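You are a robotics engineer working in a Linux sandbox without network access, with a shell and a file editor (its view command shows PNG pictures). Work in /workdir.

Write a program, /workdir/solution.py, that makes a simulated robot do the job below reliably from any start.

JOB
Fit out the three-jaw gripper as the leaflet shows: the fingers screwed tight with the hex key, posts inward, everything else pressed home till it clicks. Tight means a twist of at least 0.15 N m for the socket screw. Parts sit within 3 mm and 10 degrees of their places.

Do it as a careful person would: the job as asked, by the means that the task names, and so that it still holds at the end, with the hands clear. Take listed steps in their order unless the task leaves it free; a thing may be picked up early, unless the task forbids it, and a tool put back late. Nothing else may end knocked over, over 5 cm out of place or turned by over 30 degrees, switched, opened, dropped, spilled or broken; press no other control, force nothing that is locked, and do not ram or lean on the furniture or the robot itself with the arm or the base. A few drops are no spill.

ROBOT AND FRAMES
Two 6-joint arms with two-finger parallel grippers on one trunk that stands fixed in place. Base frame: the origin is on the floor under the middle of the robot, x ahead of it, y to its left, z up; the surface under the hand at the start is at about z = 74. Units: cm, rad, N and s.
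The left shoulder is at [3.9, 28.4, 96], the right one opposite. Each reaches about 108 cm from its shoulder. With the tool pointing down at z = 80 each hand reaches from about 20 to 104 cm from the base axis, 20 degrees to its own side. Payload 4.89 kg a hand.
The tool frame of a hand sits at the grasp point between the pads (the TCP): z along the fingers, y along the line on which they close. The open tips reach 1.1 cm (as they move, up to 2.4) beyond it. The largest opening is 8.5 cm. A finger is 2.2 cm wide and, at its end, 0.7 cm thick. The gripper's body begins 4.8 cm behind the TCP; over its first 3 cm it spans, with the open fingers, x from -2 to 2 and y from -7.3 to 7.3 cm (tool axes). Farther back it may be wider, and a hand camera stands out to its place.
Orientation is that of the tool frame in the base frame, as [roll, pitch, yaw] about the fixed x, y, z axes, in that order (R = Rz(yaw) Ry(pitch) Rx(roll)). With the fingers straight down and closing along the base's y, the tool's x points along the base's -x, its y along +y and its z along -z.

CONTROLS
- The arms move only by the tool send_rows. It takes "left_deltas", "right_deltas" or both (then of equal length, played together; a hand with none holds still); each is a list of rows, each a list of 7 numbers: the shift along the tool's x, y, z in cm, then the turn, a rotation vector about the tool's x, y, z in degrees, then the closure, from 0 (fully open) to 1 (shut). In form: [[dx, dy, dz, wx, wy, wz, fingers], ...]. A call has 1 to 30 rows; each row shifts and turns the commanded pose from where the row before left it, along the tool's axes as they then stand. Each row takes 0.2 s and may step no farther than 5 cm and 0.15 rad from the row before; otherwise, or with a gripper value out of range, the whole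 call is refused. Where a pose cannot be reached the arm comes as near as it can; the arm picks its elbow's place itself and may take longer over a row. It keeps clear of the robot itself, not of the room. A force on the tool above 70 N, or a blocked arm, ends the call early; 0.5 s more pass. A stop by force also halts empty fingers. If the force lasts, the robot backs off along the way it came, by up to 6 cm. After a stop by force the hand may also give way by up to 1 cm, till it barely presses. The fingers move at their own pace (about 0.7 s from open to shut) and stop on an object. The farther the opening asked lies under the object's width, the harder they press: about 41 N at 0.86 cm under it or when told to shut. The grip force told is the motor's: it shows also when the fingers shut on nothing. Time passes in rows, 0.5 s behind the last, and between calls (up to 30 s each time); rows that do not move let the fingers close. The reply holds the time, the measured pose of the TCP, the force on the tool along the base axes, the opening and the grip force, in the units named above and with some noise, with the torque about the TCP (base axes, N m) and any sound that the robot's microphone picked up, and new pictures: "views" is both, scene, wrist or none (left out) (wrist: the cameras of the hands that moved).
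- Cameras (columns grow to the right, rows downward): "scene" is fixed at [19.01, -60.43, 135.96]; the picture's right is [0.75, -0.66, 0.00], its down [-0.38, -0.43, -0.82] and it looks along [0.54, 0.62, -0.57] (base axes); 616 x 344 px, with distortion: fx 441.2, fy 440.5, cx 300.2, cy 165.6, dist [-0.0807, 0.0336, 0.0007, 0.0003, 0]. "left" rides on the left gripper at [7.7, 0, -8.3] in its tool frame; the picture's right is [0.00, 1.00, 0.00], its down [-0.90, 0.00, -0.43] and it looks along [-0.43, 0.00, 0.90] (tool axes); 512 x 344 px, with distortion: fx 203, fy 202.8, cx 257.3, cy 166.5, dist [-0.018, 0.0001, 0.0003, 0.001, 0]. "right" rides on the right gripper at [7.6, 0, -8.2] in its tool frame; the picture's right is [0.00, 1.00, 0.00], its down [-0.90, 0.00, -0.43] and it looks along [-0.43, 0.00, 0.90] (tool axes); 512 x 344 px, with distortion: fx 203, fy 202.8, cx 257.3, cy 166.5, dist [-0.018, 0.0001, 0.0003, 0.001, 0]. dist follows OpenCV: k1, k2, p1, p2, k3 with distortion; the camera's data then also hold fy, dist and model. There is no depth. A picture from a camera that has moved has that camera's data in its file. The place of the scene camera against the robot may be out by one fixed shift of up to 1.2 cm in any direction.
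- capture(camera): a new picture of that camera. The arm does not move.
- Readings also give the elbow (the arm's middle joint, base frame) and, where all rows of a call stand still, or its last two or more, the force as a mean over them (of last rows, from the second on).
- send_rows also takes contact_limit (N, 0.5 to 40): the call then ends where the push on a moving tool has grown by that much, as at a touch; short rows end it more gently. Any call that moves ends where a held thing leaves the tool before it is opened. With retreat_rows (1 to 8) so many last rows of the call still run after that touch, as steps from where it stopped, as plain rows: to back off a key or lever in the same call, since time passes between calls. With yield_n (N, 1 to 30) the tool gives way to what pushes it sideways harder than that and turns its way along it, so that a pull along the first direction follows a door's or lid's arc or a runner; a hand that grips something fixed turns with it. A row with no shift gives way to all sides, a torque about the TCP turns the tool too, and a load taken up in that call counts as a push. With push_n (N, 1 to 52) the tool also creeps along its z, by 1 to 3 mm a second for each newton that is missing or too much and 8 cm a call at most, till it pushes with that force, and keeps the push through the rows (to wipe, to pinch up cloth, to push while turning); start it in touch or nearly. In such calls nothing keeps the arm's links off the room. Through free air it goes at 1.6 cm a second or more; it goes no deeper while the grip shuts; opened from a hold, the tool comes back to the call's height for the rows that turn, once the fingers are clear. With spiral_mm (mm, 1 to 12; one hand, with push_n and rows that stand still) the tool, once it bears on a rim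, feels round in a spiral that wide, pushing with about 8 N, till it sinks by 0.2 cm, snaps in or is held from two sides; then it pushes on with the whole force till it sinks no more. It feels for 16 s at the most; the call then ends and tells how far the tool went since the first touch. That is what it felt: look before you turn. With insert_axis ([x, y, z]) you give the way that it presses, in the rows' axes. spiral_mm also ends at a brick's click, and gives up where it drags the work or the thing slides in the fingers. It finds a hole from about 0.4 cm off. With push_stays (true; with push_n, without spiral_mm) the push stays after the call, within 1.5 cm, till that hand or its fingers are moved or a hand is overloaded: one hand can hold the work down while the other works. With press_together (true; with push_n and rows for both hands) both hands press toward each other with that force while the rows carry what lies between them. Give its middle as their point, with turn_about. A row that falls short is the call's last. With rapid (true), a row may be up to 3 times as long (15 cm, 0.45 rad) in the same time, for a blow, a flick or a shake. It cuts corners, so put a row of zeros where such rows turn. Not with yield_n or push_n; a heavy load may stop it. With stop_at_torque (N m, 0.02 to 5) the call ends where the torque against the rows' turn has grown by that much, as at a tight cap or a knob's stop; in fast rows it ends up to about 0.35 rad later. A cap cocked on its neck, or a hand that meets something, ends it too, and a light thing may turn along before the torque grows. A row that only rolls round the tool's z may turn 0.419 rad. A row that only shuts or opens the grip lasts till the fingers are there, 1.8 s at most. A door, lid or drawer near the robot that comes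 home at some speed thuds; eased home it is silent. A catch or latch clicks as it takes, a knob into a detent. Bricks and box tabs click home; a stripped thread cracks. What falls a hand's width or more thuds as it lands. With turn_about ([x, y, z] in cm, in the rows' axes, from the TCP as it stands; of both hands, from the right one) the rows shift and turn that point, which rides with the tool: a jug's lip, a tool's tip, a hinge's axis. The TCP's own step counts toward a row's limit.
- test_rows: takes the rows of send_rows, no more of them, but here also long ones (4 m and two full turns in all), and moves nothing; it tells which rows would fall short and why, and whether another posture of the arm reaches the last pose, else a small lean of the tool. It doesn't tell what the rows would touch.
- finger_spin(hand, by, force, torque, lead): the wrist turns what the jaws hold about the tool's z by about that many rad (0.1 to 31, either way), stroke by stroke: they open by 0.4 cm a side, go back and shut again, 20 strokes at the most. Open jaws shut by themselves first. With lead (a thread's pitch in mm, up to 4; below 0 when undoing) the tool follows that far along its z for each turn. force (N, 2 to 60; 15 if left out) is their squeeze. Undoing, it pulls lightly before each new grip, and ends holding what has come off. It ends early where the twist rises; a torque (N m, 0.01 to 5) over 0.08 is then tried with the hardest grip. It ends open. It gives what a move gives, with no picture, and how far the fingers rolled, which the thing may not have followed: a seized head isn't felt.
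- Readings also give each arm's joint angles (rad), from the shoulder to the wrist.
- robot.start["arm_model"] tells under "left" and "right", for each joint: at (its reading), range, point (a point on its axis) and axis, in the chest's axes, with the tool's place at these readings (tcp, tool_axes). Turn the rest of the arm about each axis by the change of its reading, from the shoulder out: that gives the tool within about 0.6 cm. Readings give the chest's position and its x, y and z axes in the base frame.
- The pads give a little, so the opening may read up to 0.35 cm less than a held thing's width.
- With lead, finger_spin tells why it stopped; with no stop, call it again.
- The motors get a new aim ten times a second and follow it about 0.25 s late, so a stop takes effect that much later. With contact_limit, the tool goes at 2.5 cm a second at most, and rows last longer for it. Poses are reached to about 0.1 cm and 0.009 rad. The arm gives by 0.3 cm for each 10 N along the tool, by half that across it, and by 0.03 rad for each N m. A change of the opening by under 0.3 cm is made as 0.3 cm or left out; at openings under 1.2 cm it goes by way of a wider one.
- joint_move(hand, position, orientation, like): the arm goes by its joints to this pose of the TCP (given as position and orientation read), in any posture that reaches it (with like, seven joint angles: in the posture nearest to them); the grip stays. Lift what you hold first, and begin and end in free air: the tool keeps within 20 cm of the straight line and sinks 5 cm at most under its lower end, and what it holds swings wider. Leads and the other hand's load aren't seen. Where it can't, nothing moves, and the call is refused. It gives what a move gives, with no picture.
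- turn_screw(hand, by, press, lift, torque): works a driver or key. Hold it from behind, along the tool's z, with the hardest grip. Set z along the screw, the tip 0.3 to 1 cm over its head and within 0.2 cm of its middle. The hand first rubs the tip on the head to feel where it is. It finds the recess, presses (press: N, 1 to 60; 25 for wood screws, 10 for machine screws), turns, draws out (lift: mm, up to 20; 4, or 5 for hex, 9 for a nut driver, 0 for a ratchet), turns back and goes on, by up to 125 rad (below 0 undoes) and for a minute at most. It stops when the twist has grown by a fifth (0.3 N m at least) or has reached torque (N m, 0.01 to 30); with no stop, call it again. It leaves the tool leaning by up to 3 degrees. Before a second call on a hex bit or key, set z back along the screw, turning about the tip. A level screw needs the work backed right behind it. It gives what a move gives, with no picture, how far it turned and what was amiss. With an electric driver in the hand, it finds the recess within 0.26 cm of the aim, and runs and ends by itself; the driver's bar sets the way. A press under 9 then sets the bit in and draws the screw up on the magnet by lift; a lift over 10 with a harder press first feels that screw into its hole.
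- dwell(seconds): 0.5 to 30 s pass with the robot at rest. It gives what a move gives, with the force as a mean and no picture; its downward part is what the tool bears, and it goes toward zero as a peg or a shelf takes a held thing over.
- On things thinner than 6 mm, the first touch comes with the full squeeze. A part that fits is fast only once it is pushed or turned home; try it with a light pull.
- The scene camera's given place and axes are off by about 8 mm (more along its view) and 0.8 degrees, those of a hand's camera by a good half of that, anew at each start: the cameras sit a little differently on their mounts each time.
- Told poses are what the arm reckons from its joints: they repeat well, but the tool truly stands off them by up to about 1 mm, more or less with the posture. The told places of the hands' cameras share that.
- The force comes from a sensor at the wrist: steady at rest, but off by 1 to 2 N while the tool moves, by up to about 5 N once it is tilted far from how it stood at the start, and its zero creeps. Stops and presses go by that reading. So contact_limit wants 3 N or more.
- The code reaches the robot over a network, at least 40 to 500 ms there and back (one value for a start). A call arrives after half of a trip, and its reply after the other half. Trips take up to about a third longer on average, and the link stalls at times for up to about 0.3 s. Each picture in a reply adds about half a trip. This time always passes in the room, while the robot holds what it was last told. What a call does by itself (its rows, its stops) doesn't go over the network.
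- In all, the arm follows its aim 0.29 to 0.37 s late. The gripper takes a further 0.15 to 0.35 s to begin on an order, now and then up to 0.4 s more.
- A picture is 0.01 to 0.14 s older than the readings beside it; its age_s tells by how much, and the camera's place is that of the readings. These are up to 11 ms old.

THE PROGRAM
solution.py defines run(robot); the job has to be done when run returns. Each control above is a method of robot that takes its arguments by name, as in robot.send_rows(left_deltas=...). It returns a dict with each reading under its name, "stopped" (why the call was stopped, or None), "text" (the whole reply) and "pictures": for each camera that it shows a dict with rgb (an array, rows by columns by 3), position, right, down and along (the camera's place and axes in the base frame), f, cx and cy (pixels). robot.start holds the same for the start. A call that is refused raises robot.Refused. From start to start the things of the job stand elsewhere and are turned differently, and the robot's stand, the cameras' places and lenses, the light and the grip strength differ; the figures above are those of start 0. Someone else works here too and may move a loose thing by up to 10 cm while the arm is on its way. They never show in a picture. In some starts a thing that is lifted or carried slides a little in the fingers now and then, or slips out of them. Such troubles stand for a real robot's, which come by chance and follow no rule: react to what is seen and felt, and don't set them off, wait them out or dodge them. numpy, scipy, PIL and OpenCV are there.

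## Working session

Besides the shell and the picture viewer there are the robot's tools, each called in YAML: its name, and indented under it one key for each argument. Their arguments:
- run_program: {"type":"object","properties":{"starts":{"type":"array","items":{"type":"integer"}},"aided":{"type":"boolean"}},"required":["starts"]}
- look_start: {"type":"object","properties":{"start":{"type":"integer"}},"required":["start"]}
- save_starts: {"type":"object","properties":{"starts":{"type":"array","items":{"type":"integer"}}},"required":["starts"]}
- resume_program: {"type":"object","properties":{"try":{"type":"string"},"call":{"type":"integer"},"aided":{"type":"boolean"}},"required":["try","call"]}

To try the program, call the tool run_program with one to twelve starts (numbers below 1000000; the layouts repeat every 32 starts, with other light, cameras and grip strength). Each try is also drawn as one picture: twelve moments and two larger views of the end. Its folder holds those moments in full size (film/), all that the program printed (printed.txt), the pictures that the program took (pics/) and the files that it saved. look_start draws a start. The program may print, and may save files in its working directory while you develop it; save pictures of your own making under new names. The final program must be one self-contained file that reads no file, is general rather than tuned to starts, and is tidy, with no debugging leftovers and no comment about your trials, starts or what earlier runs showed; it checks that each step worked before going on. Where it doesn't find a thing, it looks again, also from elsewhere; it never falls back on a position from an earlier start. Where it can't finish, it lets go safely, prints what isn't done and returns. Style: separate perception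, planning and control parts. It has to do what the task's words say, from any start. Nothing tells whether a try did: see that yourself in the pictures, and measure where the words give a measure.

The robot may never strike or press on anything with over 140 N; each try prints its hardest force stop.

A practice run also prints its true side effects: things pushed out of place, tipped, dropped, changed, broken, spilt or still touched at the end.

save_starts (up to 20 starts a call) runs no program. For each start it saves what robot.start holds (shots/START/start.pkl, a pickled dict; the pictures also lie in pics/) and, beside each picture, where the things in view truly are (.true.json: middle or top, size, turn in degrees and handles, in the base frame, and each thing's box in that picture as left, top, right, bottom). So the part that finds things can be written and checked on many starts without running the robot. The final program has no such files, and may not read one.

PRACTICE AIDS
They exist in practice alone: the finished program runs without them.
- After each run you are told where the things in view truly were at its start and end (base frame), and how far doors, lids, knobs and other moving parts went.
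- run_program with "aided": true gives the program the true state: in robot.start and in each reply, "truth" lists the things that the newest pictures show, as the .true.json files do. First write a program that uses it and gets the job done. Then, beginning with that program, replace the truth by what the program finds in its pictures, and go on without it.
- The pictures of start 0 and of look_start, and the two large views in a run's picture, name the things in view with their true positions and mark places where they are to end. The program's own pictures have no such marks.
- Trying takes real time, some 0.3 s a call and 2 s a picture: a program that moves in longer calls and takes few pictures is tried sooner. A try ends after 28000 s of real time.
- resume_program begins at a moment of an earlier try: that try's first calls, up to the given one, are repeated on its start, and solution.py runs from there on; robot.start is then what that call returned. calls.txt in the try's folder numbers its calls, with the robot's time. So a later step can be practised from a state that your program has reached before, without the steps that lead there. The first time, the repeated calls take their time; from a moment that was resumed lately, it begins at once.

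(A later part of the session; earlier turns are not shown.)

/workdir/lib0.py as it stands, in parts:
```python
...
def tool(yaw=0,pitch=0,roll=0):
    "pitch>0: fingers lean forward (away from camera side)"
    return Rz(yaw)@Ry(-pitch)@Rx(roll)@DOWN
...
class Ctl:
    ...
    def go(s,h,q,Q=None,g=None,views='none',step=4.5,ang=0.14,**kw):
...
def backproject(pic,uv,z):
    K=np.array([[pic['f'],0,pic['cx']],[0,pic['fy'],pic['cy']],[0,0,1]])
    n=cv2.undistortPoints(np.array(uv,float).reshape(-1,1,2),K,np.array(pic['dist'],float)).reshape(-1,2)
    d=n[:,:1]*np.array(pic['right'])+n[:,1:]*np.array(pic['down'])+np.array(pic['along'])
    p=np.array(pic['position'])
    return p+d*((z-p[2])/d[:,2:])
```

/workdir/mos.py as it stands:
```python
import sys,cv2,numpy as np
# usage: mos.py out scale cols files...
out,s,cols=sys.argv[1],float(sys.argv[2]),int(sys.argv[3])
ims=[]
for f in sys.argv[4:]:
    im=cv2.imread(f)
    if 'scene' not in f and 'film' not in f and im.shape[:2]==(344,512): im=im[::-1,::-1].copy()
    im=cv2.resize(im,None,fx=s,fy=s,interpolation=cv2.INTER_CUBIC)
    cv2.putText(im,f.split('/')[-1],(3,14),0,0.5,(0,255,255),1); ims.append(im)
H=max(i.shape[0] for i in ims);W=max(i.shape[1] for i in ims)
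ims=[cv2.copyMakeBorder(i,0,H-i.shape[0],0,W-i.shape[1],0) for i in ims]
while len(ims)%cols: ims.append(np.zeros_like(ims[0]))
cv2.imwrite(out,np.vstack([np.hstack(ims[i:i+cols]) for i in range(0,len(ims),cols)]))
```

run_program:
  starts: [27]
  aided: true

```text
start 27: the program ran to its end; ended at 107 s after 48 calls; force stops 0; side effects: none; picture: runs/005_start27/film.png
truly, at the start (base frame, cm): gripper finger middle [52.9, -21.1, 76.3], turned 13.0 degrees; gripper finger middle [62.2, -13.8, 76.3], turned -107.0 degrees; gripper finger middle [42.5, -18.5, 76.3], turned 80.0 degrees; brass pusher middle [31.7, -0.9, 75.2], turned 178.0 degrees; blue air coupling middle [30.7, 5.6, 74.8], turned -108.0 degrees; red air coupling middle [48.0, 31.2, 74.8], turned -58.0 degrees; dowel pin middle [57.3, 9.1, 74.5], turned 3.0 degrees; dowel pin middle [57.3, -11.6, 75.0], turned -66.0 degrees; dowel pin middle [37.8, 3.1, 74.5], turned -94.0 degrees; socket screw middle [64.0, 30.5, 74.5], turned 178.0 degrees; socket screw middle [32.1, 22.0, 74.5], turned 157.0 degrees; socket screw middle [60.0, 26.1, 74.5], turned 128.0 degrees; orange finger pad middle [44.8, 8.6, 74.9], turned 117.0 degrees; orange finger pad middle [62.8, -2.4, 74.9], turned 166.0 degrees; orange finger pad middle [61.6, 3.0, 74.9], turned -6.0 degrees; screw holder middle [54.0, 18.5, 74.8], turned -90.0 degrees
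truly, at the end (base frame, cm): gripper finger middle [52.9, -21.1, 76.3], turned 13.0 degrees; gripper finger middle [62.2, -13.8, 76.3], turned -107.0 degrees; gripper finger middle [42.5, -18.5, 76.3], turned 80.0 degrees; brass pusher middle [31.7, -0.9, 75.2], turned 178.0 degrees; blue air coupling middle [30.7, 5.6, 74.8], turned -108.0 degrees; red air coupling middle [48.0, 31.2, 74.8], turned -58.0 degrees; dowel pin middle [57.3, 9.1, 74.5], turned 3.0 degrees; dowel pin middle [57.3, -11.6, 75.0], turned -66.0 degrees; dowel pin middle [37.8, 3.1, 74.5], turned -94.0 degrees; socket screw middle [32.1, 22.0, 74.5], turned 157.0 degrees; socket screw middle [60.0, 26.1, 74.5], turned 128.0 degrees; orange finger pad middle [44.8, 8.6, 74.9], turned 117.0 degrees; orange finger pad middle [62.8, -2.4, 74.9], turned 166.0 degrees; orange finger pad middle [61.6, 3.0, 74.9], turned -6.0 degrees; coupling holder middle [43.0, 20.8, 74.6], turned -90.0 degrees; screw holder middle [54.0, 18.5, 74.8], turned -90.0 degrees
1 -0.01] 0.19 F [-0.3, -0.3, -0.2] gap 8.53 t 45.8
left err [ 0.02 -0.03  0.02] 0.42 F [0.1, -0.4, -0.1] gap 8.53 t 50.1
left err [-0.06  0.03 -0.03] 0.25 F [0.6, -0.7, 0.4] gap 8.53 t 54.1
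left err [ 0.05 -0.05  0.04] 0.09 F [0.0, -0.9, 0.4] gap 8.53 t 58.4
left err [-0.07  0.01  0.05] 0.3 F [0.1, 0.2, 0.3] gap 8.53 t 60.9
left err [-0.05  0.04  0.09] 0.25 F [0.2, -0.6, 0.3] gap 8.53 t 64.1
[[-2.22044605e-16 -1.00000000e+00  0.00000000e+00]
 [-7.07106781e-01  1.57009246e-16 -7.07106781e-01]
 [ 7.07106781e-01 -1.57009246e-16 -7.07106781e-01]] [[-1.          0.          0.        ]
 [ 0.          0.70710678  0.70710678]
 [ 0.          0.70710678 -0.70710678]]
left err [-0.16  0.05 -0.1 ] 0.57 F [-0.8, -0.7, -0.8] gap 0.99 t 67.6
right err [-0.06  0.02  0.07] 0.31 F [3.7, -4.1, 0.6] gap 2.52 t 70.2
right err [ 0.02 -0.   -0.01] 0.36 F [3.4, -2.6, 0.9] gap 2.52 t 72.0
right err [ 0.05  0.04 -0.01] 0.04 F [3.3, -3.1, 0.4] gap 2.52 t 73.8
clock: 73.8
left_position: [41.9, 1.39, 99.35]
left_orientation: [3.138, -0.782, -1.574]
left_wrist_force: [-0.8, -0.7, -0.3]
left_torque: [0.04, -0.08, 0.14]
left_finger_gap: 0.99
left_gripper_force: 0.0
left_joint angles: [0.262, 0.012, 0.0, 2.231, 2.487, 0.82, 1.925]
left_elbow: [6.3, 41.2, 138.51]
right_position: [42.05, -2.58, 100.61]
right_orientation: [2.356, 0.0, -3.141]
right_wrist_force: [3.3, -3.1, 0.4]
right_torque: [0.21, 0.34, 0.3]
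right_finger_gap: 2.52
right_gripper_force: 0.0
right_joint angles: [0.232, -0.03, 0.0, 2.227, 2.423, 0.812, 0.323]
right_elbow: [4.59, -41.59, 138.5]
right joints allow a turn about the tool's z of: [2.618, -3.316]
chest position: [0.0, 0.01, 96.01]
chest axes: [[1.0, 0.0, 0.0], [0.0, 1.0, -0.0001], [0.0, 0.0001, 1.0]]
right err [ 0.   -0.06  0.06] 0.14 F [3.9, -2.5, 0.3] gap 2.52 t 75.8
right err [-0.02  0.06 -0.08] 0.04 F [3.0, -3.5, 0.7] gap 8.53 t 77.5
0.0 8.53
right err [-0.04 -0.03  0.04] 0.04 F [3.1, -3.3, 0.1] gap 6.84 t 81.3
0.2 6.84
right err [0.09 0.06 0.03] 0.04 F [3.7, -2.8, -0.2] gap 5.13 t 84.6
0.4 5.13
right err [-0.03 -0.02 -0.06] 0.04 F [3.6, -1.9, 0.4] gap 4.23 t 88.2
0.5 4.23
right err [-0.05 -0.06  0.03] 0.04 F [3.5, -2.2, -0.1] gap 3.45 t 91.6
0.6 3.45
right err [-0.01  0.05  0.02] 0.49 F [3.7, -2.1, 0.5] gap 2.52 t 95.0
0.7 2.52
right err [ 0.09 -0.03 -0.05] 0.04 F [4.8, -2.4, 0.5] gap 1.71 t 98.6
0.8 1.71
right err [-0.03 -0.03  0.06] 0.04 F [3.6, -2.7, 0.6] gap 0.87 t 102.2
0.9 0.87
right err [-0.01  0.07 -0.03] 0.04 F [3.7, -2.7, 1.0] gap 0.0 t 105.5
1.0 0.0
```

```bash
cd /workdir; R=runs/005_start27; ls $R; head -24 $R/printed.txt; python3 - <<'E'
import pickle,numpy as np,cv2
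from lib0 import *
D=pickle.load(open('runs/005_start27/data.pkl','rb'))
for i,(t,r) in enumerate(D):
    for h,p in r.get('pictures',{}).items():
        cv2.imwrite(f'v/d{i:02d}_{h}.png',p['rgb'][...,::-1])
        if h=='scene': continue
        if h+'_position' not in r: print(i,t,h,list(r.keys())); continue
        R=Rot.from_euler('xyz',r[h+'_orientation']).as_matrix()
        print(i,t,h,np.round(R.T@(p['position']-r[h+'_position']),2),np.round(R.T@p['along'],4),np.round(R.T@p['right'],4),r[h+'_joint angles'])
E
ls v
```

```text
calls.txt
data.pkl
film
film.png
pics
printed.txt
solution.py
left err [-0.06  0.01 -0.05] 0.4 F [0.0, -0.5, 0.0] gap 8.53 t 1.8
right err [-0.02  0.    0.01] 0.36 F [0.2, -1.0, -0.9] gap 8.53 t 4.0
right err [0.06 0.01 0.04] 0.42 F [-0.1, -0.1, 0.1] gap 8.53 t 6.0
right err [-0.04  0.04  0.03] 0.13 F [-0.3, 0.4, 0.4] gap 8.53 t 8.7
right err [ 0.09 -0.03 -0.03] 0.13 F [-1.1, 0.0, -0.3] gap 8.53 t 11.4
right err [-0.03 -0.05 -0.03] 0.24 F [0.4, -0.3, -0.1] gap 8.53 t 15.5
right err [-0.05  0.02  0.02] 0.59 F [1.2, -0.5, 0.3] gap 8.53 t 18.1
right err [ 0.02 -0.05 -0.06] 0.44 F [0.4, -0.3, -1.2] gap 8.53 t 20.7
right err [0.03 0.03 0.05] 0.27 F [1.3, 0.3, 0.7] gap 8.53 t 25.0
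right err [-0.07  0.06 -0.01] 0.38 F [-0.4, -1.2, -0.9] gap 8.53 t 27.6
right err [ 0.   -0.01 -0.06] 0.21 F [0.4, -0.5, 0.2] gap 8.53 t 29.8
right err [ 0.01 -0.02  0.05] 0.27 F [2.1, -0.1, 1.4] gap 8.53 t 31.7
right err [-0.04  0.03  0.03] 0.25 F [0.2, 0.2, -1.0] gap 8.53 t 33.8
right err [-0.03  0.   -0.22] 0.43 F [-0.4, 1.1, -0.5] gap 8.53 t 36.5
left err [-0.24 -0.14 -0.01] 0.57 F [-0.1, 0.2, 0.3] gap 8.53 t 39.9
left err [0.03 0.07 0.05] 0.37 F [-0.1, -0.1, 0.5] gap 8.53 t 41.7
left err [ 0.    0.01 -0.01] 0.19 F [-0.3, -0.3, -0.2] gap 8.53 t 45.8
left err [ 0.02 -0.03  0.02] 0.42 F [0.1, -0.4, -0.1] gap 8.53 t 50.1
left err [-0.06  0.03 -0.03] 0.25 F [0.6, -0.7, 0.4] gap 8.53 t 54.1
left err [ 0.05 -0.05  0.04] 0.09 F [0.0, -0.9, 0.4] gap 8.53 t 58.4
left err [-0.07  0.01  0.05] 0.3 F [0.1, 0.2, 0.3] gap 8.53 t 60.9
left err [-0.05  0.04  0.09] 0.25 F [0.2, -0.6, 0.3] gap 8.53 t 64.1
[[-2.22044605e-16 -1.00000000e+00  0.00000000e+00]
 [-7.07106781e-01  1.57009246e-16 -7.07106781e-01]
0 right right [ 7.64  0.01 -8.37] [-4.287e-01 -3.000e-04  9.034e-01] [-0.0033  1.     -0.0013] [0.398, 0.628, 0.0, 1.344, 1.567, 1.41, 0.363]
1 right right [ 7.6  -0.02 -8.36] [-4.284e-01 -8.000e-04  9.036e-01] [-0.0021  1.     -0.    ] [0.482, 0.449, 0.0, 1.78, 2.227, 1.566, 0.487]
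2 right right [ 7.66 -0.11 -8.34] [-4.300e-01  9.000e-04  9.028e-01] [-0.0013  1.     -0.0016] [0.456, 0.442, 0.0, 1.789, 2.231, 1.569, -0.59]
3 right right [ 7.72 -0.05 -8.34] [-4.299e-01  4.000e-04  9.029e-01] [-0.0012  1.     -0.001 ] [0.524, 0.461, 0.0, 1.707, 2.171, 1.745, -1.569]
4 right right [ 7.65  0.08 -8.34] [-0.4297 -0.0023  0.9029] [-0.0022  1.      0.0015] [0.503, 0.478, 0.0, 1.733, 2.213, 1.581, 1.55]
5 right right [ 7.73  0.07 -8.34] [-0.4319 -0.0022  0.9019] [-0.002   1.      0.0015] [0.436, 0.412, 0.0, 1.831, 2.384, 1.464, 2.541]
6 right right [ 7.6   0.01 -8.3 ] [-0.4292 -0.0011  0.9033] [-9.e-04  1.e+00  9.e-04] [0.634, 0.353, 0.0, 2.119, 2.831, 1.819, 0.588]
7 right right [ 7.63  0.01 -8.36] [-4.289e-01 -3.000e-04  9.033e-01] [-1.8e-03  1.0e+00 -5.0e-04] [0.4, 0.559, 0.0, 1.194, 1.344, 1.408, 0.372]
8 side right [ 7.59  0.03 -8.29] [-0.4294 -0.0029  0.9031] [-0.0018  1.      0.0025] [0.768, 0.415, 0.0, 2.269, 3.225, 2.033, 0.634]
9 left left [ 7.72  0.06 -8.24] [-4.290e-01 -5.000e-04  9.033e-01] [-2.4000e-03  1.0001e+00 -5.0000e-04] [0.464, 0.695, 0.0, 1.234, 1.534, 1.388, 0.419]
10 left left [ 7.72  0.05 -8.26] [-4.299e-01 -6.000e-04  9.029e-01] [-1.8e-03  1.0e+00 -3.0e-04] [0.552, 0.513, 0.0, 1.676, 2.187, 1.567, 0.555]
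11 left left [ 7.66 -0.01 -8.24] [-0.4312  0.0019  0.9023] [-0.0014  1.     -0.0027] [0.515, 0.475, 0.0, 1.731, 2.356, 1.484, 2.62]
12 left left [ 7.74  0.   -8.23] [-0.4313 -0.0017  0.9022] [-0.002   1.      0.0011] [0.59, 0.529, 0.0, 1.592, 2.108, 1.742, -1.504]
13 left left [ 7.73  0.03 -8.22] [-4.301e-01 -6.000e-04  9.028e-01] [-8.e-04  1.e+00  2.e-04] [0.714, 0.421, 0.0, 2.002, 2.763, 1.852, 0.668]
14 left left [ 7.69  0.06 -8.22] [-4.301e-01  7.000e-04  9.027e-01] [-0.002   1.     -0.0017] [0.459, 0.627, 0.0, 1.082, 1.318, 1.381, 0.421]
15 v right [ 7.59  0.04 -8.36] [-0.4308 -0.0019  0.9025] [-3.e-03  1.e+00  7.e-04] [0.14, -0.157, 0.0, 2.196, 2.173, 0.799, 0.194]
16 v left ['stopped', 'text', 'taken', 'truth', 'pictures']
17 v right [ 7.61  0.02 -8.33] [-4.301e-01 -4.000e-04  9.028e-01] [-1.3e-03  1.0e+00 -2.0e-04] [0.206, -0.063, 0.0, 2.227, 2.368, 0.799, 0.288]
18 v left ['stopped', 'text', 'taken', 'truth', 'pictures']
19 v right [ 7.61  0.05 -8.33] [-0.4303 -0.0023  0.9027] [-0.0026  1.      0.0012] [0.232, -0.03, 0.0, 2.227, 2.423, 0.812, 0.323]
20 v left ['stopped', 'text', 'taken', 'truth', 'pictures']
a.png
b.png
d00_right.png
d01_right.png
d02_right.png
d03_right.png
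d04_right.png
d05_right.png
d06_right.png
d07_right.png
d08_right.png
d09_left.png
d10_left.png
d11_left.png
d12_left.png
d13_left.png
d14_left.png
d15_right.png
d15_scene.png
d16_left.png
d17_right.png
d17_scene.png
d18_left.png
d19_right.png
d19_scene.png
d20_left.png
```

```bash
cd /workdir; python3 mos.py v/a.png 1.9 2 v/d15_right.png v/d16_left.png v/d19_right.png v/d20_left.png;  python3 mos.py v/b.png 1.9 2 v/d00_right.png v/d01_right.png v/d03_right.png v/d08_right.png
```

```text
(no output)
```

View /workdir/v/a.png

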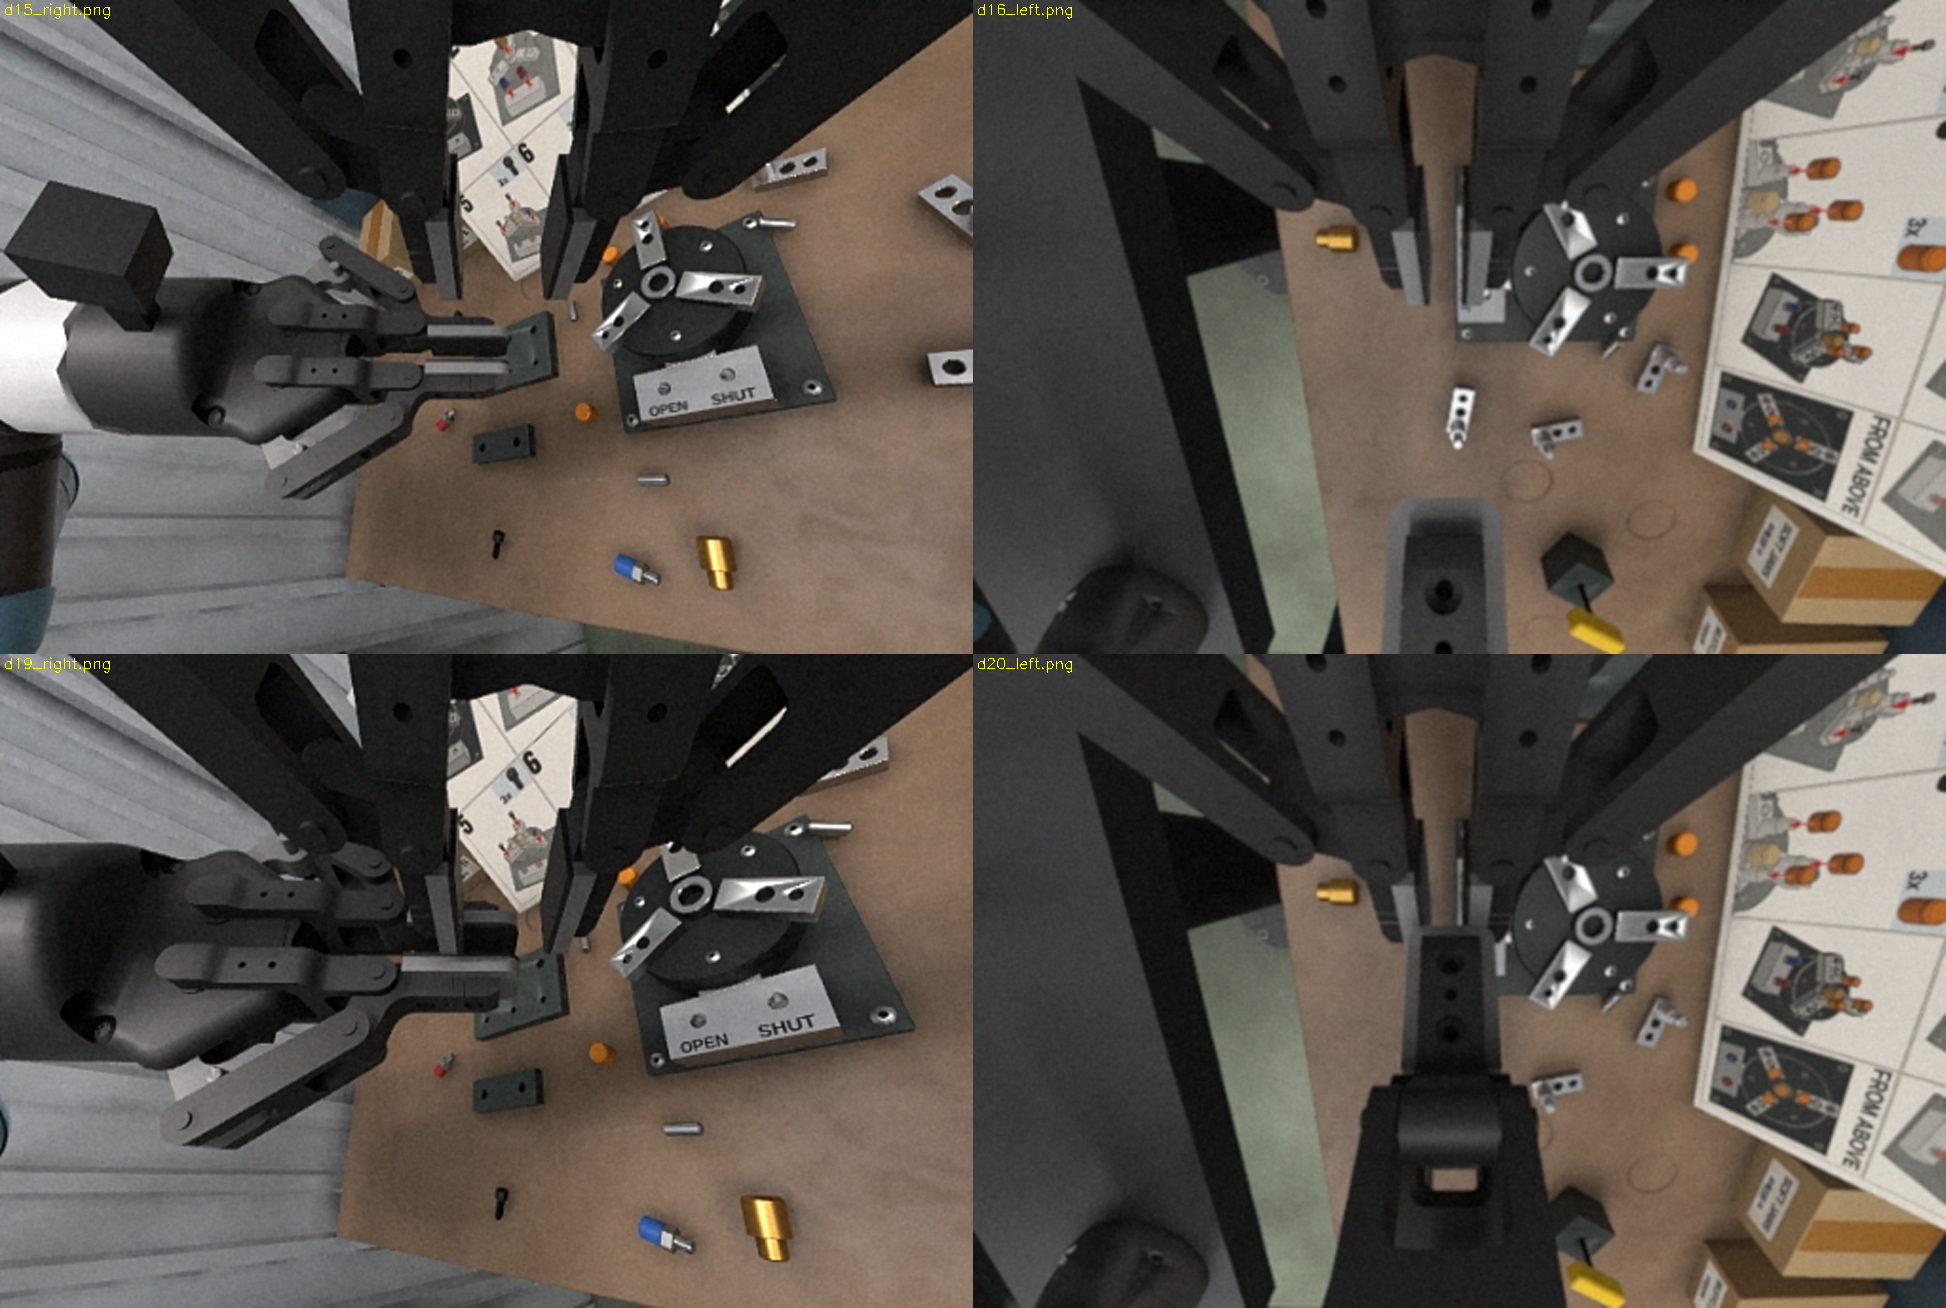

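View /workdir/v/b.png

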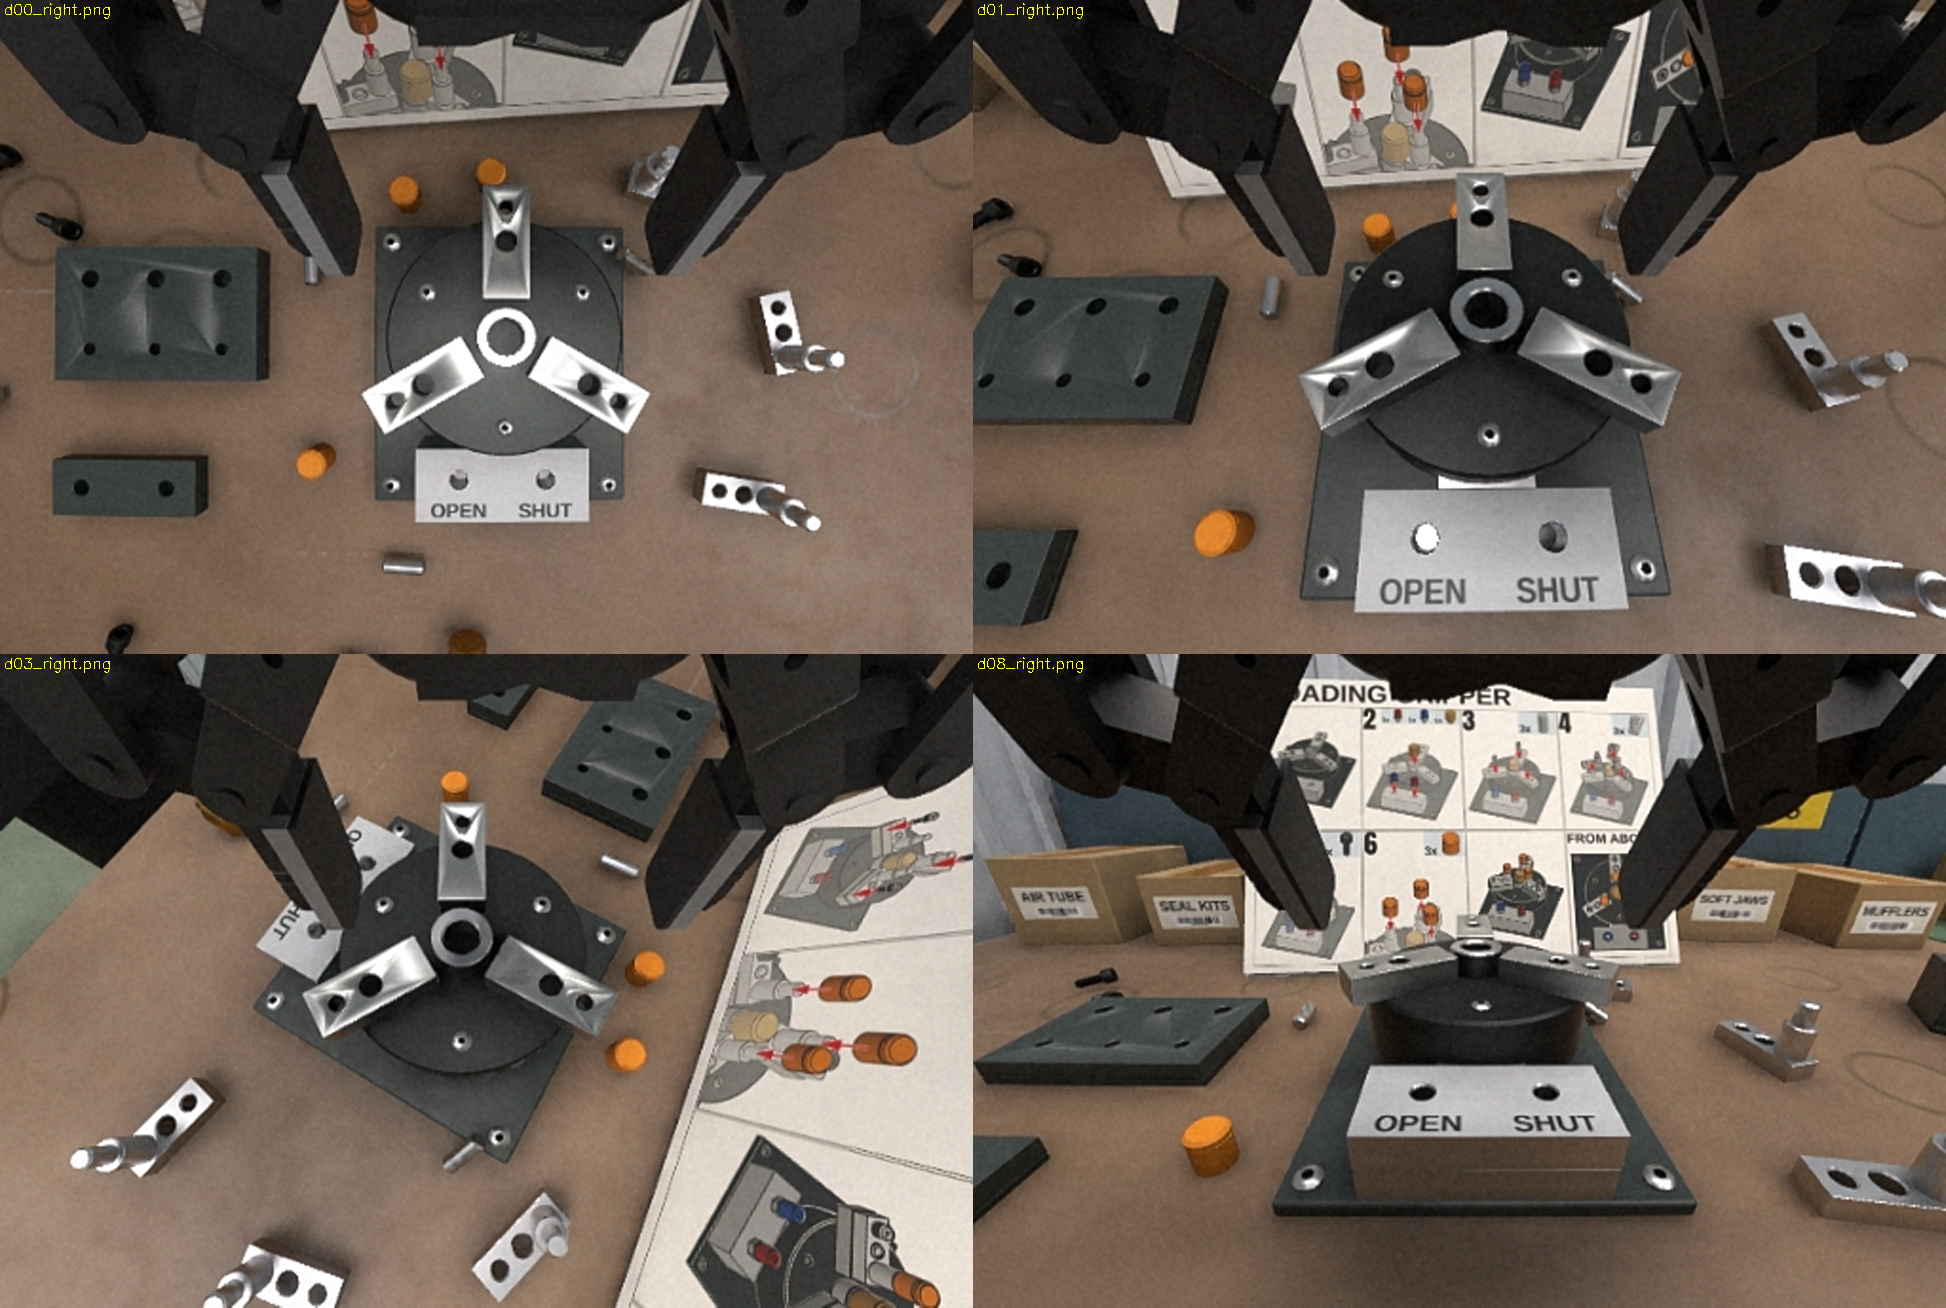

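```bash
cd /workdir; cat > tri.py <<'E'
import pickle,numpy as np,cv2
from lib0 import *
D=pickle.load(open('runs/005_start27/data.pkl','rb'))
off={0:(0,0),1:(973,0),3:(0,654),8:(973,654)}
def ray(i,X,Y):
    p=D[i][1]['pictures']['right']
    u=511-((X-off[i][0]+.5)/1.9-.5);v=343-((Y-off[i][1]+.5)/1.9-.5)
    q=backproject(p,[[u,v]],0)[0]; d=q-p['position']; return p['position'],d/np.linalg.norm(d)
def tri(name,obs):
    A=np.zeros((3,3));b=np.zeros(3)
    for i,X,Y in obs:
        o,d=ray(i,X,Y);M=np.eye(3)-np.outer(d,d);A+=M;b+=M@o
    P=np.linalg.solve(A,b); print(name,np.round(P,2))
tri('hub',[(0,506,337),(1,1486,310),(3,462,937),(8,1476,946)])
tri('pinfar',[(0,506,241),(1,1482,217)])
tri('pinL',[(0,423,385),(1,1380,364),(3,462,849),(8,1397,960)])
tri('scrL',[(0,394,402),(1,1338,385),(3,462,822),(8,1365,965)])
tri('pinR',[(0,588,384),(1,1598,363),(3,370,985),(8,1556,960)])
tri('scrR',[(0,618,401),(1,1640,383),(3,336,1003),(8,1588,966)])
tri('portL',[(0,459,479),(1,1425,538),(3,366,862),(8,1422,1092)])
tri('portR',[(0,545,479),(1,1552,537),(3,316,930),(8,1546,1092)])
tri('blkFL',[(0,415,521),(1,1355,611),(3,358,817),(8,1347,1136)])
tri('blkFR',[(0,590,521),(1,1629,609),(3,256,944),(8,1631,1135)])
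tri('blkBL',[(0,416,449),(1,1364,490),(3,414,845),(8,1377,1065)])
tri('plFL',[(0,375,498),(1,1300,598),(8,1272,1204)])
tri('plFR',[(0,624,498),(1,1670,595),(3,253,1006),(8,1697,1203)])
tri('plBR',[(0,623,228),(3,508,1163)])
tri('topscr',[(0,505,427),(1,1489,435),(3,384,905),(8,1481,1005)])
tri('cornerFR',[(0,608,485),(1,1643,568),(3,274,1000),(8,1657,1175)])
tri('jawLout1',[(0,362,396),(1,1299,378),(3,484,803),(8,1339,963)])
tri('jawLout2',[(0,386,433),(1,1321,423),(3,441,803),(8,1352,977)])
tri('jawLin1',[(0,461,337),(1,1434,308),(3,486,899)])
tri('holderBR',[(0,223,279),(1,1169,305),(3,640,794),(8,1221,1010)])
tri('holderFR',[(0,221,349),(1,1142,380),(3,582,768),(8,1183,1043)])
tri('chR',[(0,166,489),(1,998,575)])
E
python3 tri.py
```

```text
hub [52.6  -3.5  80.96]
pinfar [56.81 -3.69 81.35]
pinL [50.26  0.57 81.02]
scrL [49.44  2.   81.05]
pinR [50.21 -7.51 81.03]
scrR [49.37 -8.93 81.05]
portL [44.31 -1.01 77.62]
portR [44.28 -5.99 77.61]
blkFL [41.96  1.47 77.61]
blkFR [41.89 -8.44 77.77]
blkBL [46.13  1.39 77.61]
plFL [41.61  4.39 74.55]
plFR [ 41.78 -11.67  74.34]
plBR [ 60.01 -11.4   74.89]
topscr [47.85 -3.51 79.71]
cornerFR [ 42.83 -10.59  74.57]
jawLout1 [49.79  3.5  81.04]
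jawLout2 [47.97  2.36 81.12]
jawLin1 [52.65 -1.26 80.98]
holderBR [56.52 14.62 74.84]
holderFR [51.9  14.53 74.97]
chR [42.39 17.82 75.19]
```

```bash
cd /workdir; cat > geo.py <<'E'
import pickle,numpy as np,cv2,sys
from scipy.spatial.transform import Rotation as Rot
from scipy.optimize import least_squares
from scipy.ndimage import map_coordinates, gaussian_filter
D=pickle.load(open('runs/005_start27/data.pkl','rb'))
mode=sys.argv[1]
C0=np.array([[0,-0.9028,-0.43],[1,0,0],[0,-0.43,0.9028]]); C0/=np.linalg.norm(C0,axis=0)
views=[]
for i in range(15):
    r=D[i][1]; h=list(r['pictures'])[0]; p=r['pictures'][h]
    Rc=np.c_[p['right'],p['down'],p['along']]; u,_,v=np.linalg.svd(Rc); Rc=u@v
    if mode=='cam': R=Rc@C0.T; t=p['position']-R@[7.7,0,-8.3]
    else: R=Rot.from_euler('xyz',r[h+'_orientation']).as_matrix(); t=np.array(r[h+'_position'])
    g=p['rgb'].astype('f4'); g=gaussian_filter(g,(0.5,0.5,0))
    views.append(dict(h=h,R=R,t=t,p=p,g=g))
def proj(v,X,P,dv):
    R=v['R']@Rot.from_rotvec(X[3:]*0.1).as_matrix()@C0; t=v['t']+v['R']@(np.array([7.7,0,-8.3])+X[:3])+dv
    c=(P-t)@R; x=c[:,0]/c[:,2];y=c[:,1]/c[:,2];r2=x*x+y*y;p=v['p'];k=p['dist'];f=1+k[0]*r2+k[1]*r2*r2
    return np.c_[p['f']*(x*f+2*k[2]*x*y+k[3]*(r2+2*x*x))+p['cx'],p['fy']*(y*f+k[2]*(r2+2*y*y)+2*k[3]*x*y)+p['cy']]
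G=dict(fx=52.6,fy=-3.5,yaw=0,zj=81.0,ri=1.9,ro=7.5,hw=1.05,rp=4.65,ap=.5,rs=6.3,as_=.4,zh=81.0,ho=1.3,hi=.8,zb=77.6,b0=-10.7,b1=-6.5,bw=5,px=-8.3,py=2.5,pa=.45,zp=74.8,p0=-10.7,p1=7.4,pw=8,zs=75.6,sx=1.4,sy=22,sdx=2.1,sdy=4.2,sa=.5,sb=.4,sw=6.4,sl=4.2,zc=75.3,cx=-9.6,cy=24.3,cd=2.8,ca=.45,cw=4.6,cl=1.8)
keys=list(G)
def circle(c,r,n):
    a=np.arange(n)*2*np.pi/n; return np.c_[c[0]+r*np.cos(a),c[1]+r*np.sin(a),np.full(n,c[2])],np.c_[-np.sin(a),np.cos(a),0*a]
def line(a,b,n):
    a=np.array(a,float);b=np.array(b,float);s=np.linspace(.1,.9,n)[:,None]; return a+(b-a)*s,np.tile((b-a)/np.linalg.norm(b-a),(n,1))
def rect(x0,x1,y0,y1,z,n):
    return [line([x0,y0,z],[x1,y0,z],n),line([x0,y1,z],[x1,y1,z],n),line([x0,y0,z],[x0,y1,z],n),line([x1,y0,z],[x1,y1,z],n)]
def model(g):
    E=[]
    for k in range(3):
        R=Rot.from_rotvec([0,0,k*2*np.pi/3]).as_matrix()
        for P,T in rect(g['ri'],g['ro'],-g['hw'],g['hw'],g['zj'],8)+[circle([g['rp'],0,g['zj']],g['ap'],12),circle([g['rs'],0,g['zj']],g['as_'],12)]: E.append((P@R.T,T@R.T))
    E+=[circle([0,0,g['zh']],g['ho'],20),circle([0,0,g['zh']],g['hi'],16)]
    E+=rect(g['b0'],g['b1'],-g['bw'],g['bw'],g['zb'],12)
    E+=[circle([g['px'],s*g['py'],g['zb']],g['pa'],12) for s in (1,-1)]
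    E+=rect(g['p0'],g['p1'],-g['pw'],g['pw'],g['zp'],12)
    for j in (-1,0,1):
        E+=[circle([g['sx']+g['sdx'],g['sy']+j*g['sdy'],g['zs']],g['sa'],10),circle([g['sx']-g['sdx'],g['sy']+j*g['sdy'],g['zs']],g['sb'],10)]
    E+=rect(g['sx']-g['sl'],g['sx']+g['sl'],g['sy']-g['sw'],g['sy']+g['sw'],g['zs'],10)
    E+=rect(g['cx']-g['cl'],g['cx']+g['cl'],g['cy']-g['cw'],g['cy']+g['cw'],g['zc'],10)
    E+=[circle([g['cx'],g['cy']+s*g['cd'],g['zc']],g['ca'],10) for s in (1,-1)]
    R=Rot.from_rotvec([0,0,g['yaw']*0.1]).as_matrix()
    return np.vstack([e[0] for e in E])@R.T+[g['fx'],g['fy'],0],np.vstack([e[1] for e in E])@R.T
def unpack(x):
    n=len(keys); return dict(zip(keys,x[:n])),{'left':x[n:n+6],'right':x[n+6:n+12]},x[n+12:].reshape(-1,3)
x=np.r_[[G[k] for k in keys],np.zeros(12+3*len(views))]
def free(uv):
    u,v=uv.T
    return (u>5)&(u<506)&(v>5)&(v<338)&((v<190)|((abs(u-256)<60)&(v<290)))
for it,w in enumerate([7,6,5,4,3,2.5,2,2,2]):
    g,X,dv=unpack(x);P,T=model(g);obs=[]
    for j,v in enumerate(views):
        uv=proj(v,X[v['h']],P,dv[j]);t=proj(v,X[v['h']],P+.01*T,dv[j])-uv;t/=np.linalg.norm(t,axis=1)[:,None];n=np.c_[-t[:,1],t[:,0]]
        s=np.arange(-w-.5,w+.51,.25)
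        Q=uv[:,None]+s[None,:,None]*n[:,None]
        prof=np.stack([map_coordinates(v['g'][...,c],[Q[...,1],Q[...,0]],order=3,mode='nearest') for c in range(3)],-1)
        gr=np.linalg.norm(prof[:,4:]-prof[:,:-4],axis=-1); s=s[2:-2]
        k=gr.argmax(1); ok=free(uv)&(k>0)&(k<len(s)-1)&(gr.max(1)>10); k=np.clip(k,1,len(s)-2); i=np.arange(len(k))
        d=s[k]+.25*.5*(gr[i,k-1]-gr[i,k+1])/(gr[i,k-1]-2*gr[i,k]+gr[i,k+1]-1e-9)
        obs.append((ok,(uv+d[:,None]*n)[ok],n[ok]))
    def res(x):
        g,X,dv=unpack(x);P,T=model(g)
        return np.concatenate([((proj(v,X[v['h']],P[o[0]],dv[j])-o[1])*o[2]).sum(1) for j,(v,o) in enumerate(zip(views,obs))]+[dv.ravel()*(60 if it<5 else 10)])
    x=least_squares(res,x,loss='cauchy',f_scale=max(.3,w/6),max_nfev=8).x
    print(w,np.median(abs(res(x))))
g,X,dv=unpack(x)
print({k:round(float(v),3) for k,v in g.items()});print({k:np.round(v,3) for k,v in X.items()});print(np.round(dv,3).tolist())
for j in (1,8):
    v=views[j];im=cv2.resize(v['p']['rgb'][...,::-1].copy(),None,fx=3,fy=3,interpolation=cv2.INTER_CUBIC)
    for u in proj(v,X[v['h']],model(g)[0],dv[j]): cv2.circle(im,(int(u[0]*3+1.5),int(u[1]*3+1.5)),1,(0,255,0),-1)
    cv2.imwrite(f'v/fit{j}.png',im[::-1,::-1])
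E
time python3 geo.py tool; python3 geo.py cam
```

```text
7 1.8985529423428598
6 0.7429884617258334
5 0.33741190348183014
4 0.2689449528582558
3 0.23659752375768933
2.5 0.22046147842146058
2 0.20298570455542853
2 0.20181898890338174
2 0.20141544514509102
{'fx': 52.529, 'fy': -3.0, 'yaw': 0.014, 'zj': 81.366, 'ri': 1.8, 'ro': 7.206, 'hw': 1.116, 'rp': 4.513, 'ap': 0.507, 'rs': 6.104, 'as_': 0.367, 'zh': 81.325, 'ho': 1.405, 'hi': 0.842, 'zb': 77.991, 'b0': -10.25, 'b1': -6.196, 'bw': 4.835, 'px': -7.943, 'py': 2.417, 'pa': 0.516, 'zp': 74.591, 'p0': -10.554, 'p1': 7.229, 'pw': 8.042, 'zs': 75.52, 'sx': 1.67, 'sy': 21.588, 'sdx': 2.026, 'sdy': 4.227, 'sa': 0.526, 'sb': 0.0, 'sw': 6.427, 'sl': 4.369, 'zc': 75.301, 'cx': -9.529, 'cy': 23.767, 'cd': 2.768, 'ca': 0.496, 'cw': 4.621, 'cl': 1.794}
{'left': array([-0.618, -0.275, -0.045,  0.022,  0.032,  0.016]), 'right': array([-0.564,  0.651,  0.247, -0.004, -0.014,  0.013])}
[[-0.019, -0.008, -0.009], [-0.018, 0.002, 0.0], [0.037, -0.009, 0.002], [0.013, -0.005, -0.008], [0.021, 0.007, 0.008], [0.237, 0.291, 0.615], [0.013, 0.004, -0.0], [0.022, 0.023, 0.003], [0.004, -0.007, 0.017], [-0.021, -0.0, 0.0], [-0.012, -0.006, -0.011], [-0.039, 0.008, -0.007], [-0.008, -0.006, 0.008], [-0.032, -0.012, 0.0], [0.039, 0.011, -0.003]]
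7 1.8594871703564544
6 0.8626792560227319
5 0.422843839667785
4 0.29502532562035444
3 0.24035695682303557
2.5 0.2009388999880761
2 0.1853189995658791
2 0.1864006465283916
2 0.18723711053875133
{'fx': 52.565, 'fy': -2.997, 'yaw': -0.008, 'zj': 81.421, 'ri': 1.795, 'ro': 7.187, 'hw': 1.112, 'rp': 4.499, 'ap': 0.506, 'rs': 6.086, 'as_': 0.364, 'zh': 81.382, 'ho': 1.401, 'hi': 0.839, 'zb': 78.065, 'b0': -10.228, 'b1': -6.184, 'bw': 4.823, 'px': -7.926, 'py': 2.41, 'pa': 0.515, 'zp': 74.676, 'p0': -10.532, 'p1': 7.195, 'pw': 8.018, 'zs': 75.585, 'sx': 1.483, 'sy': 21.512, 'sdx': 2.199, 'sdy': 4.208, 'sa': 0.527, 'sb': 0.355, 'sw': 6.399, 'sl': 4.186, 'zc': 75.349, 'cx': -9.505, 'cy': 23.732, 'cd': 2.756, 'ca': 0.495, 'cw': 4.607, 'cl': 1.788}
{'left': array([-0.699, -0.302, -0.122,  0.028,  0.041,  0.024]), 'right': array([-0.574,  0.674,  0.267, -0.003, -0.011,  0.016])}
[[-0.039, -0.032, -0.018], [-0.032, 0.019, -0.003], [-0.002, 0.015, -0.002], [0.007, 0.011, -0.021], [-0.008, 0.0, 0.012], [0.242, 0.324, 0.628], [-0.005, -0.002, 0.016], [0.015, 0.006, -0.016], [-0.016, 0.005, 0.021], [-0.007, -0.004, 0.031], [0.0, -0.002, -0.019], [0.025, -0.098, -0.006], [0.106, -0.023, -0.004], [0.01, 0.011, 0.01], [0.011, -0.013, 0.004]]
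real	0m17.776s
user	0m27.112s
sys	0m0.249s
```

```bash
cd /workdir; cat lib0.py > solution.py; cat >> solution.py <<'E'
def run(robot):
    c=Ctl(robot); h='right'
    c.go(h,[40,-30,80],tool())
    def pr(tag,r):
        c.last=r; print(tag,r[h+'_position'],r[h+'_orientation'],r[h+'_wrist_force'],r[h+'_finger_gap'],r['clock'],r['stopped'])
    for i in range(4): pr('zero',robot.send_rows(right_deltas=[[0,0,0,0,0,0,0]]))
    for i in range(2): pr('dwell',robot.dwell(seconds=0.5))
    for i in range(6): pr('x+.1',robot.send_rows(right_deltas=[[-0.1,0,0,0,0,0,0]]))
    for i in range(6): pr('z+-1',robot.send_rows(right_deltas=[[0,0,(-1)**i,0,0,0,0]]))
    for i in range(4): pr('z+-1,still',robot.send_rows(right_deltas=[[0,0,(-1)**i,0,0,0,0]]+[[0]*7]*3))
    for i in range(4): pr('x+.02',robot.send_rows(right_deltas=[[-0.02,0,0,0,0,0,0]]))
    for g in (1,0.8,0.6,0.3):
        c.go(h,[40,-30,77.3],tool(),g=g); robot.dwell(seconds=1)
        r=robot.send_rows(right_deltas=[[0,0,0.1,0,0,0,g]]*20,contact_limit=3); pr('touch',r)
        pr('dw',robot.dwell(seconds=0.5))
    print(r['text']); print(r.keys())
    r=robot.send_rows(right_deltas=[[0,0,0,0,0,0,g]]*5,push_n=20); pr('push',r); print(r['text'])
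    r=robot.send_rows(right_deltas=[[0,0,-2,0,0,0,g]]*2); pr('up',r)
    print(robot.test_rows(right_deltas=[[-100,0,0,0,0,0,0]]))
    print(robot.capture(camera='right')['text'])
E
```

```text
(no output)
```

run_program:
  starts: [27]
  aided: true

```text
start 27: the program ran to its end; ended at 72 s after 47 calls; force stops 0; side effects: none; picture: runs/006_start27/film.png
truly, at the start (base frame, cm): gripper finger middle [52.9, -21.1, 76.3], turned 13.0 degrees; gripper finger middle [62.2, -13.8, 76.3], turned -107.0 degrees; gripper finger middle [42.5, -18.5, 76.3], turned 80.0 degrees; brass pusher middle [31.7, -0.9, 75.2], turned 178.0 degrees; blue air coupling middle [30.7, 5.6, 74.8], turned -108.0 degrees; red air coupling middle [48.0, 31.2, 74.8], turned -58.0 degrees; dowel pin middle [57.3, 9.1, 74.5], turned 3.0 degrees; dowel pin middle [57.3, -11.6, 75.0], turned -66.0 degrees; dowel pin middle [37.8, 3.1, 74.5], turned -94.0 degrees; socket screw middle [64.0, 30.5, 74.5], turned 178.0 degrees; socket screw middle [32.1, 22.0, 74.5], turned 157.0 degrees; socket screw middle [60.0, 26.1, 74.5], turned 128.0 degrees; orange finger pad middle [44.8, 8.6, 74.9], turned 117.0 degrees; orange finger pad middle [62.8, -2.4, 74.9], turned 166.0 degrees; orange finger pad middle [61.6, 3.0, 74.9], turned -6.0 degrees; screw holder middle [54.0, 18.5, 74.8], turned -90.0 degrees
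truly, at the end (base frame, cm): gripper finger middle [52.9, -21.1, 76.3], turned 13.0 degrees; gripper finger middle [62.2, -13.8, 76.3], turned -107.0 degrees; gripper finger middle [42.5, -18.5, 76.3], turned 80.0 degrees; brass pusher middle [31.7, -0.9, 75.2], turned 178.0 degrees; blue air coupling middle [30.7, 5.6, 74.8], turned -108.0 degrees; red air coupling middle [48.0, 31.2, 74.8], turned -58.0 degrees; dowel pin middle [57.3, 9.1, 74.5], turned 3.0 degrees; dowel pin middle [57.3, -11.6, 75.0], turned -66.0 degrees; dowel pin middle [37.8, 3.1, 74.5], turned -94.0 degrees; socket screw middle [64.0, 30.5, 74.5], turned 178.0 degrees; socket screw middle [32.1, 22.0, 74.5], turned 157.0 degrees; socket screw middle [60.0, 26.1, 74.5], turned 128.0 degrees; orange finger pad middle [44.8, 8.6, 74.9], turned 117.0 degrees; orange finger pad middle [62.8, -2.4, 74.9], turned 166.0 degrees; orange finger pad middle [61.6, 3.0, 74.9], turned -6.0 degrees; key holder middle [56.4, -39.8, 76.2], turned -125.0 degrees
joint 3 at its end (1 is at the shoulder); short by 42.2 cm and 0.0 rad; no clear posture reaches the last pose from here)', 'right hand would fall short': 'row 1 (row 1: joint 3 at its end (1 is at the shoulder); short by 42.2 cm and 0.0 rad; no clear posture reaches the last pose from here)', 'truth': [{'name': 'gripper finger', 'centre': [52.9, -21.1, 76.3], 'size': [5.2, 2.0, 4.6], 'yaw': 13.0, 'tilt': 0, 'foot_top_z': [74.0, 78.6]}, {'name': 'gripper finger', 'centre': [62.2, -13.8, 76.3], 'size': [5.2, 2.0, 4.6], 'yaw': -107.0, 'tilt': 0, 'foot_top_z': [74.0, 78.6]}, {'name': 'gripper finger', 'centre': [42.5, -18.5, 76.3], 'size': [5.2, 2.0, 4.6], 'yaw': 80.0, 'tilt': 0, 'foot_top_z': [74.0, 78.6]}, {'name': 'brass pusher', 'centre': [31.7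, -0.9, 75.2], 'size': [2.4, 2.4, 3.4], 'yaw': 178.0, 'tilt': 90, 'foot_top_z': [74.0, 76.4]}, {'name': 'blue air coupling', 'centre': [30.7, 5.6, 74.8], 'size': [1.6, 1.8, 3.6], 'yaw': -108.0, 'tilt': 90, 'foot_top_z': [74.0, 75.6]}, {'name': 'red air coupling', 'centre': [48.0, 31.2, 74.8], 'size': [1.6, 1.8, 3.6], 'yaw': -58.0, 'tilt': 90, 'foot_top_z': [74.0, 75.6]}, {'name': 'dowel pin', 'centre': [57.3, 9.1, 74.5], 'size': [1.0, 1.0, 2.7], 'yaw': 3.0, 'tilt': 90, 'foot_top_z': [74.0, 75.0]}, {'name': 'dowel pin', 'centre': [57.3, -11.6, 75.0], 'size': [1.0, 1.0, 2.7], 'yaw': -66.0, 'tilt': 120, 'foot_top_z': [73.8, 76.3]}, {'name': 'dowel pin', 'centre': [37.8, 3.1, 74.5], 'size': [1.0, 1.0, 2.7], 'yaw': -94.0, 'tilt': 90, 'foot_top_z': [74.0, 75.0]}, {'name': 'socket screw', 'centre': [64.0, 30.5, 74.5], 'size': [1.3, 1.3, 2.9], 'yaw': 178.0, 'tilt': 81, 'foot_top_z': [73.5, 75.5]}, {'name': 'socket screw', 'centre': [32.1, 22.0, 74.5], 'size': [1.3, 1.3, 2.9], 'yaw': 157.0, 'tilt': 81, 'foot_top_z': [73.7, 75.4]}, {'name': 'socket screw', 'centre': [60.0, 26.1, 74.5], 'size': [1.3, 1.3, 2.9], 'yaw': 128.0, 'tilt': 81, 'foot_top_z': [73.5, 75.5]}, {'name': 'orange finger pad', 'centre': [44.8, 8.6, 74.9], 'size': [1.8, 1.8, 1.9], 'yaw': 117.0, 'tilt': 0, 'foot_top_z': [74.0, 75.9]}, {'name': 'orange finger pad', 'centre': [62.8, -2.4, 74.9], 'size': [1.8, 1.8, 1.9], 'yaw': 166.0, 'tilt': 0, 'foot_top_z': [74.0, 75.9]}, {'name': 'orange finger pad', 'centre': [61.6, 3.0, 74.9], 'size': [1.8, 1.8, 1.9], 'yaw': -6.0, 'tilt': 0, 'foot_top_z': [74.0, 75.9]}, {'name': 'key holder', 'centre': [56.4, -39.8, 76.2], 'size': [5.6, 5.6, 4.5], 'yaw': -125.0, 'tilt': 0, 'foot_top_z': [74.0, 78.5]}], 'pictures': {}}
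taken
```

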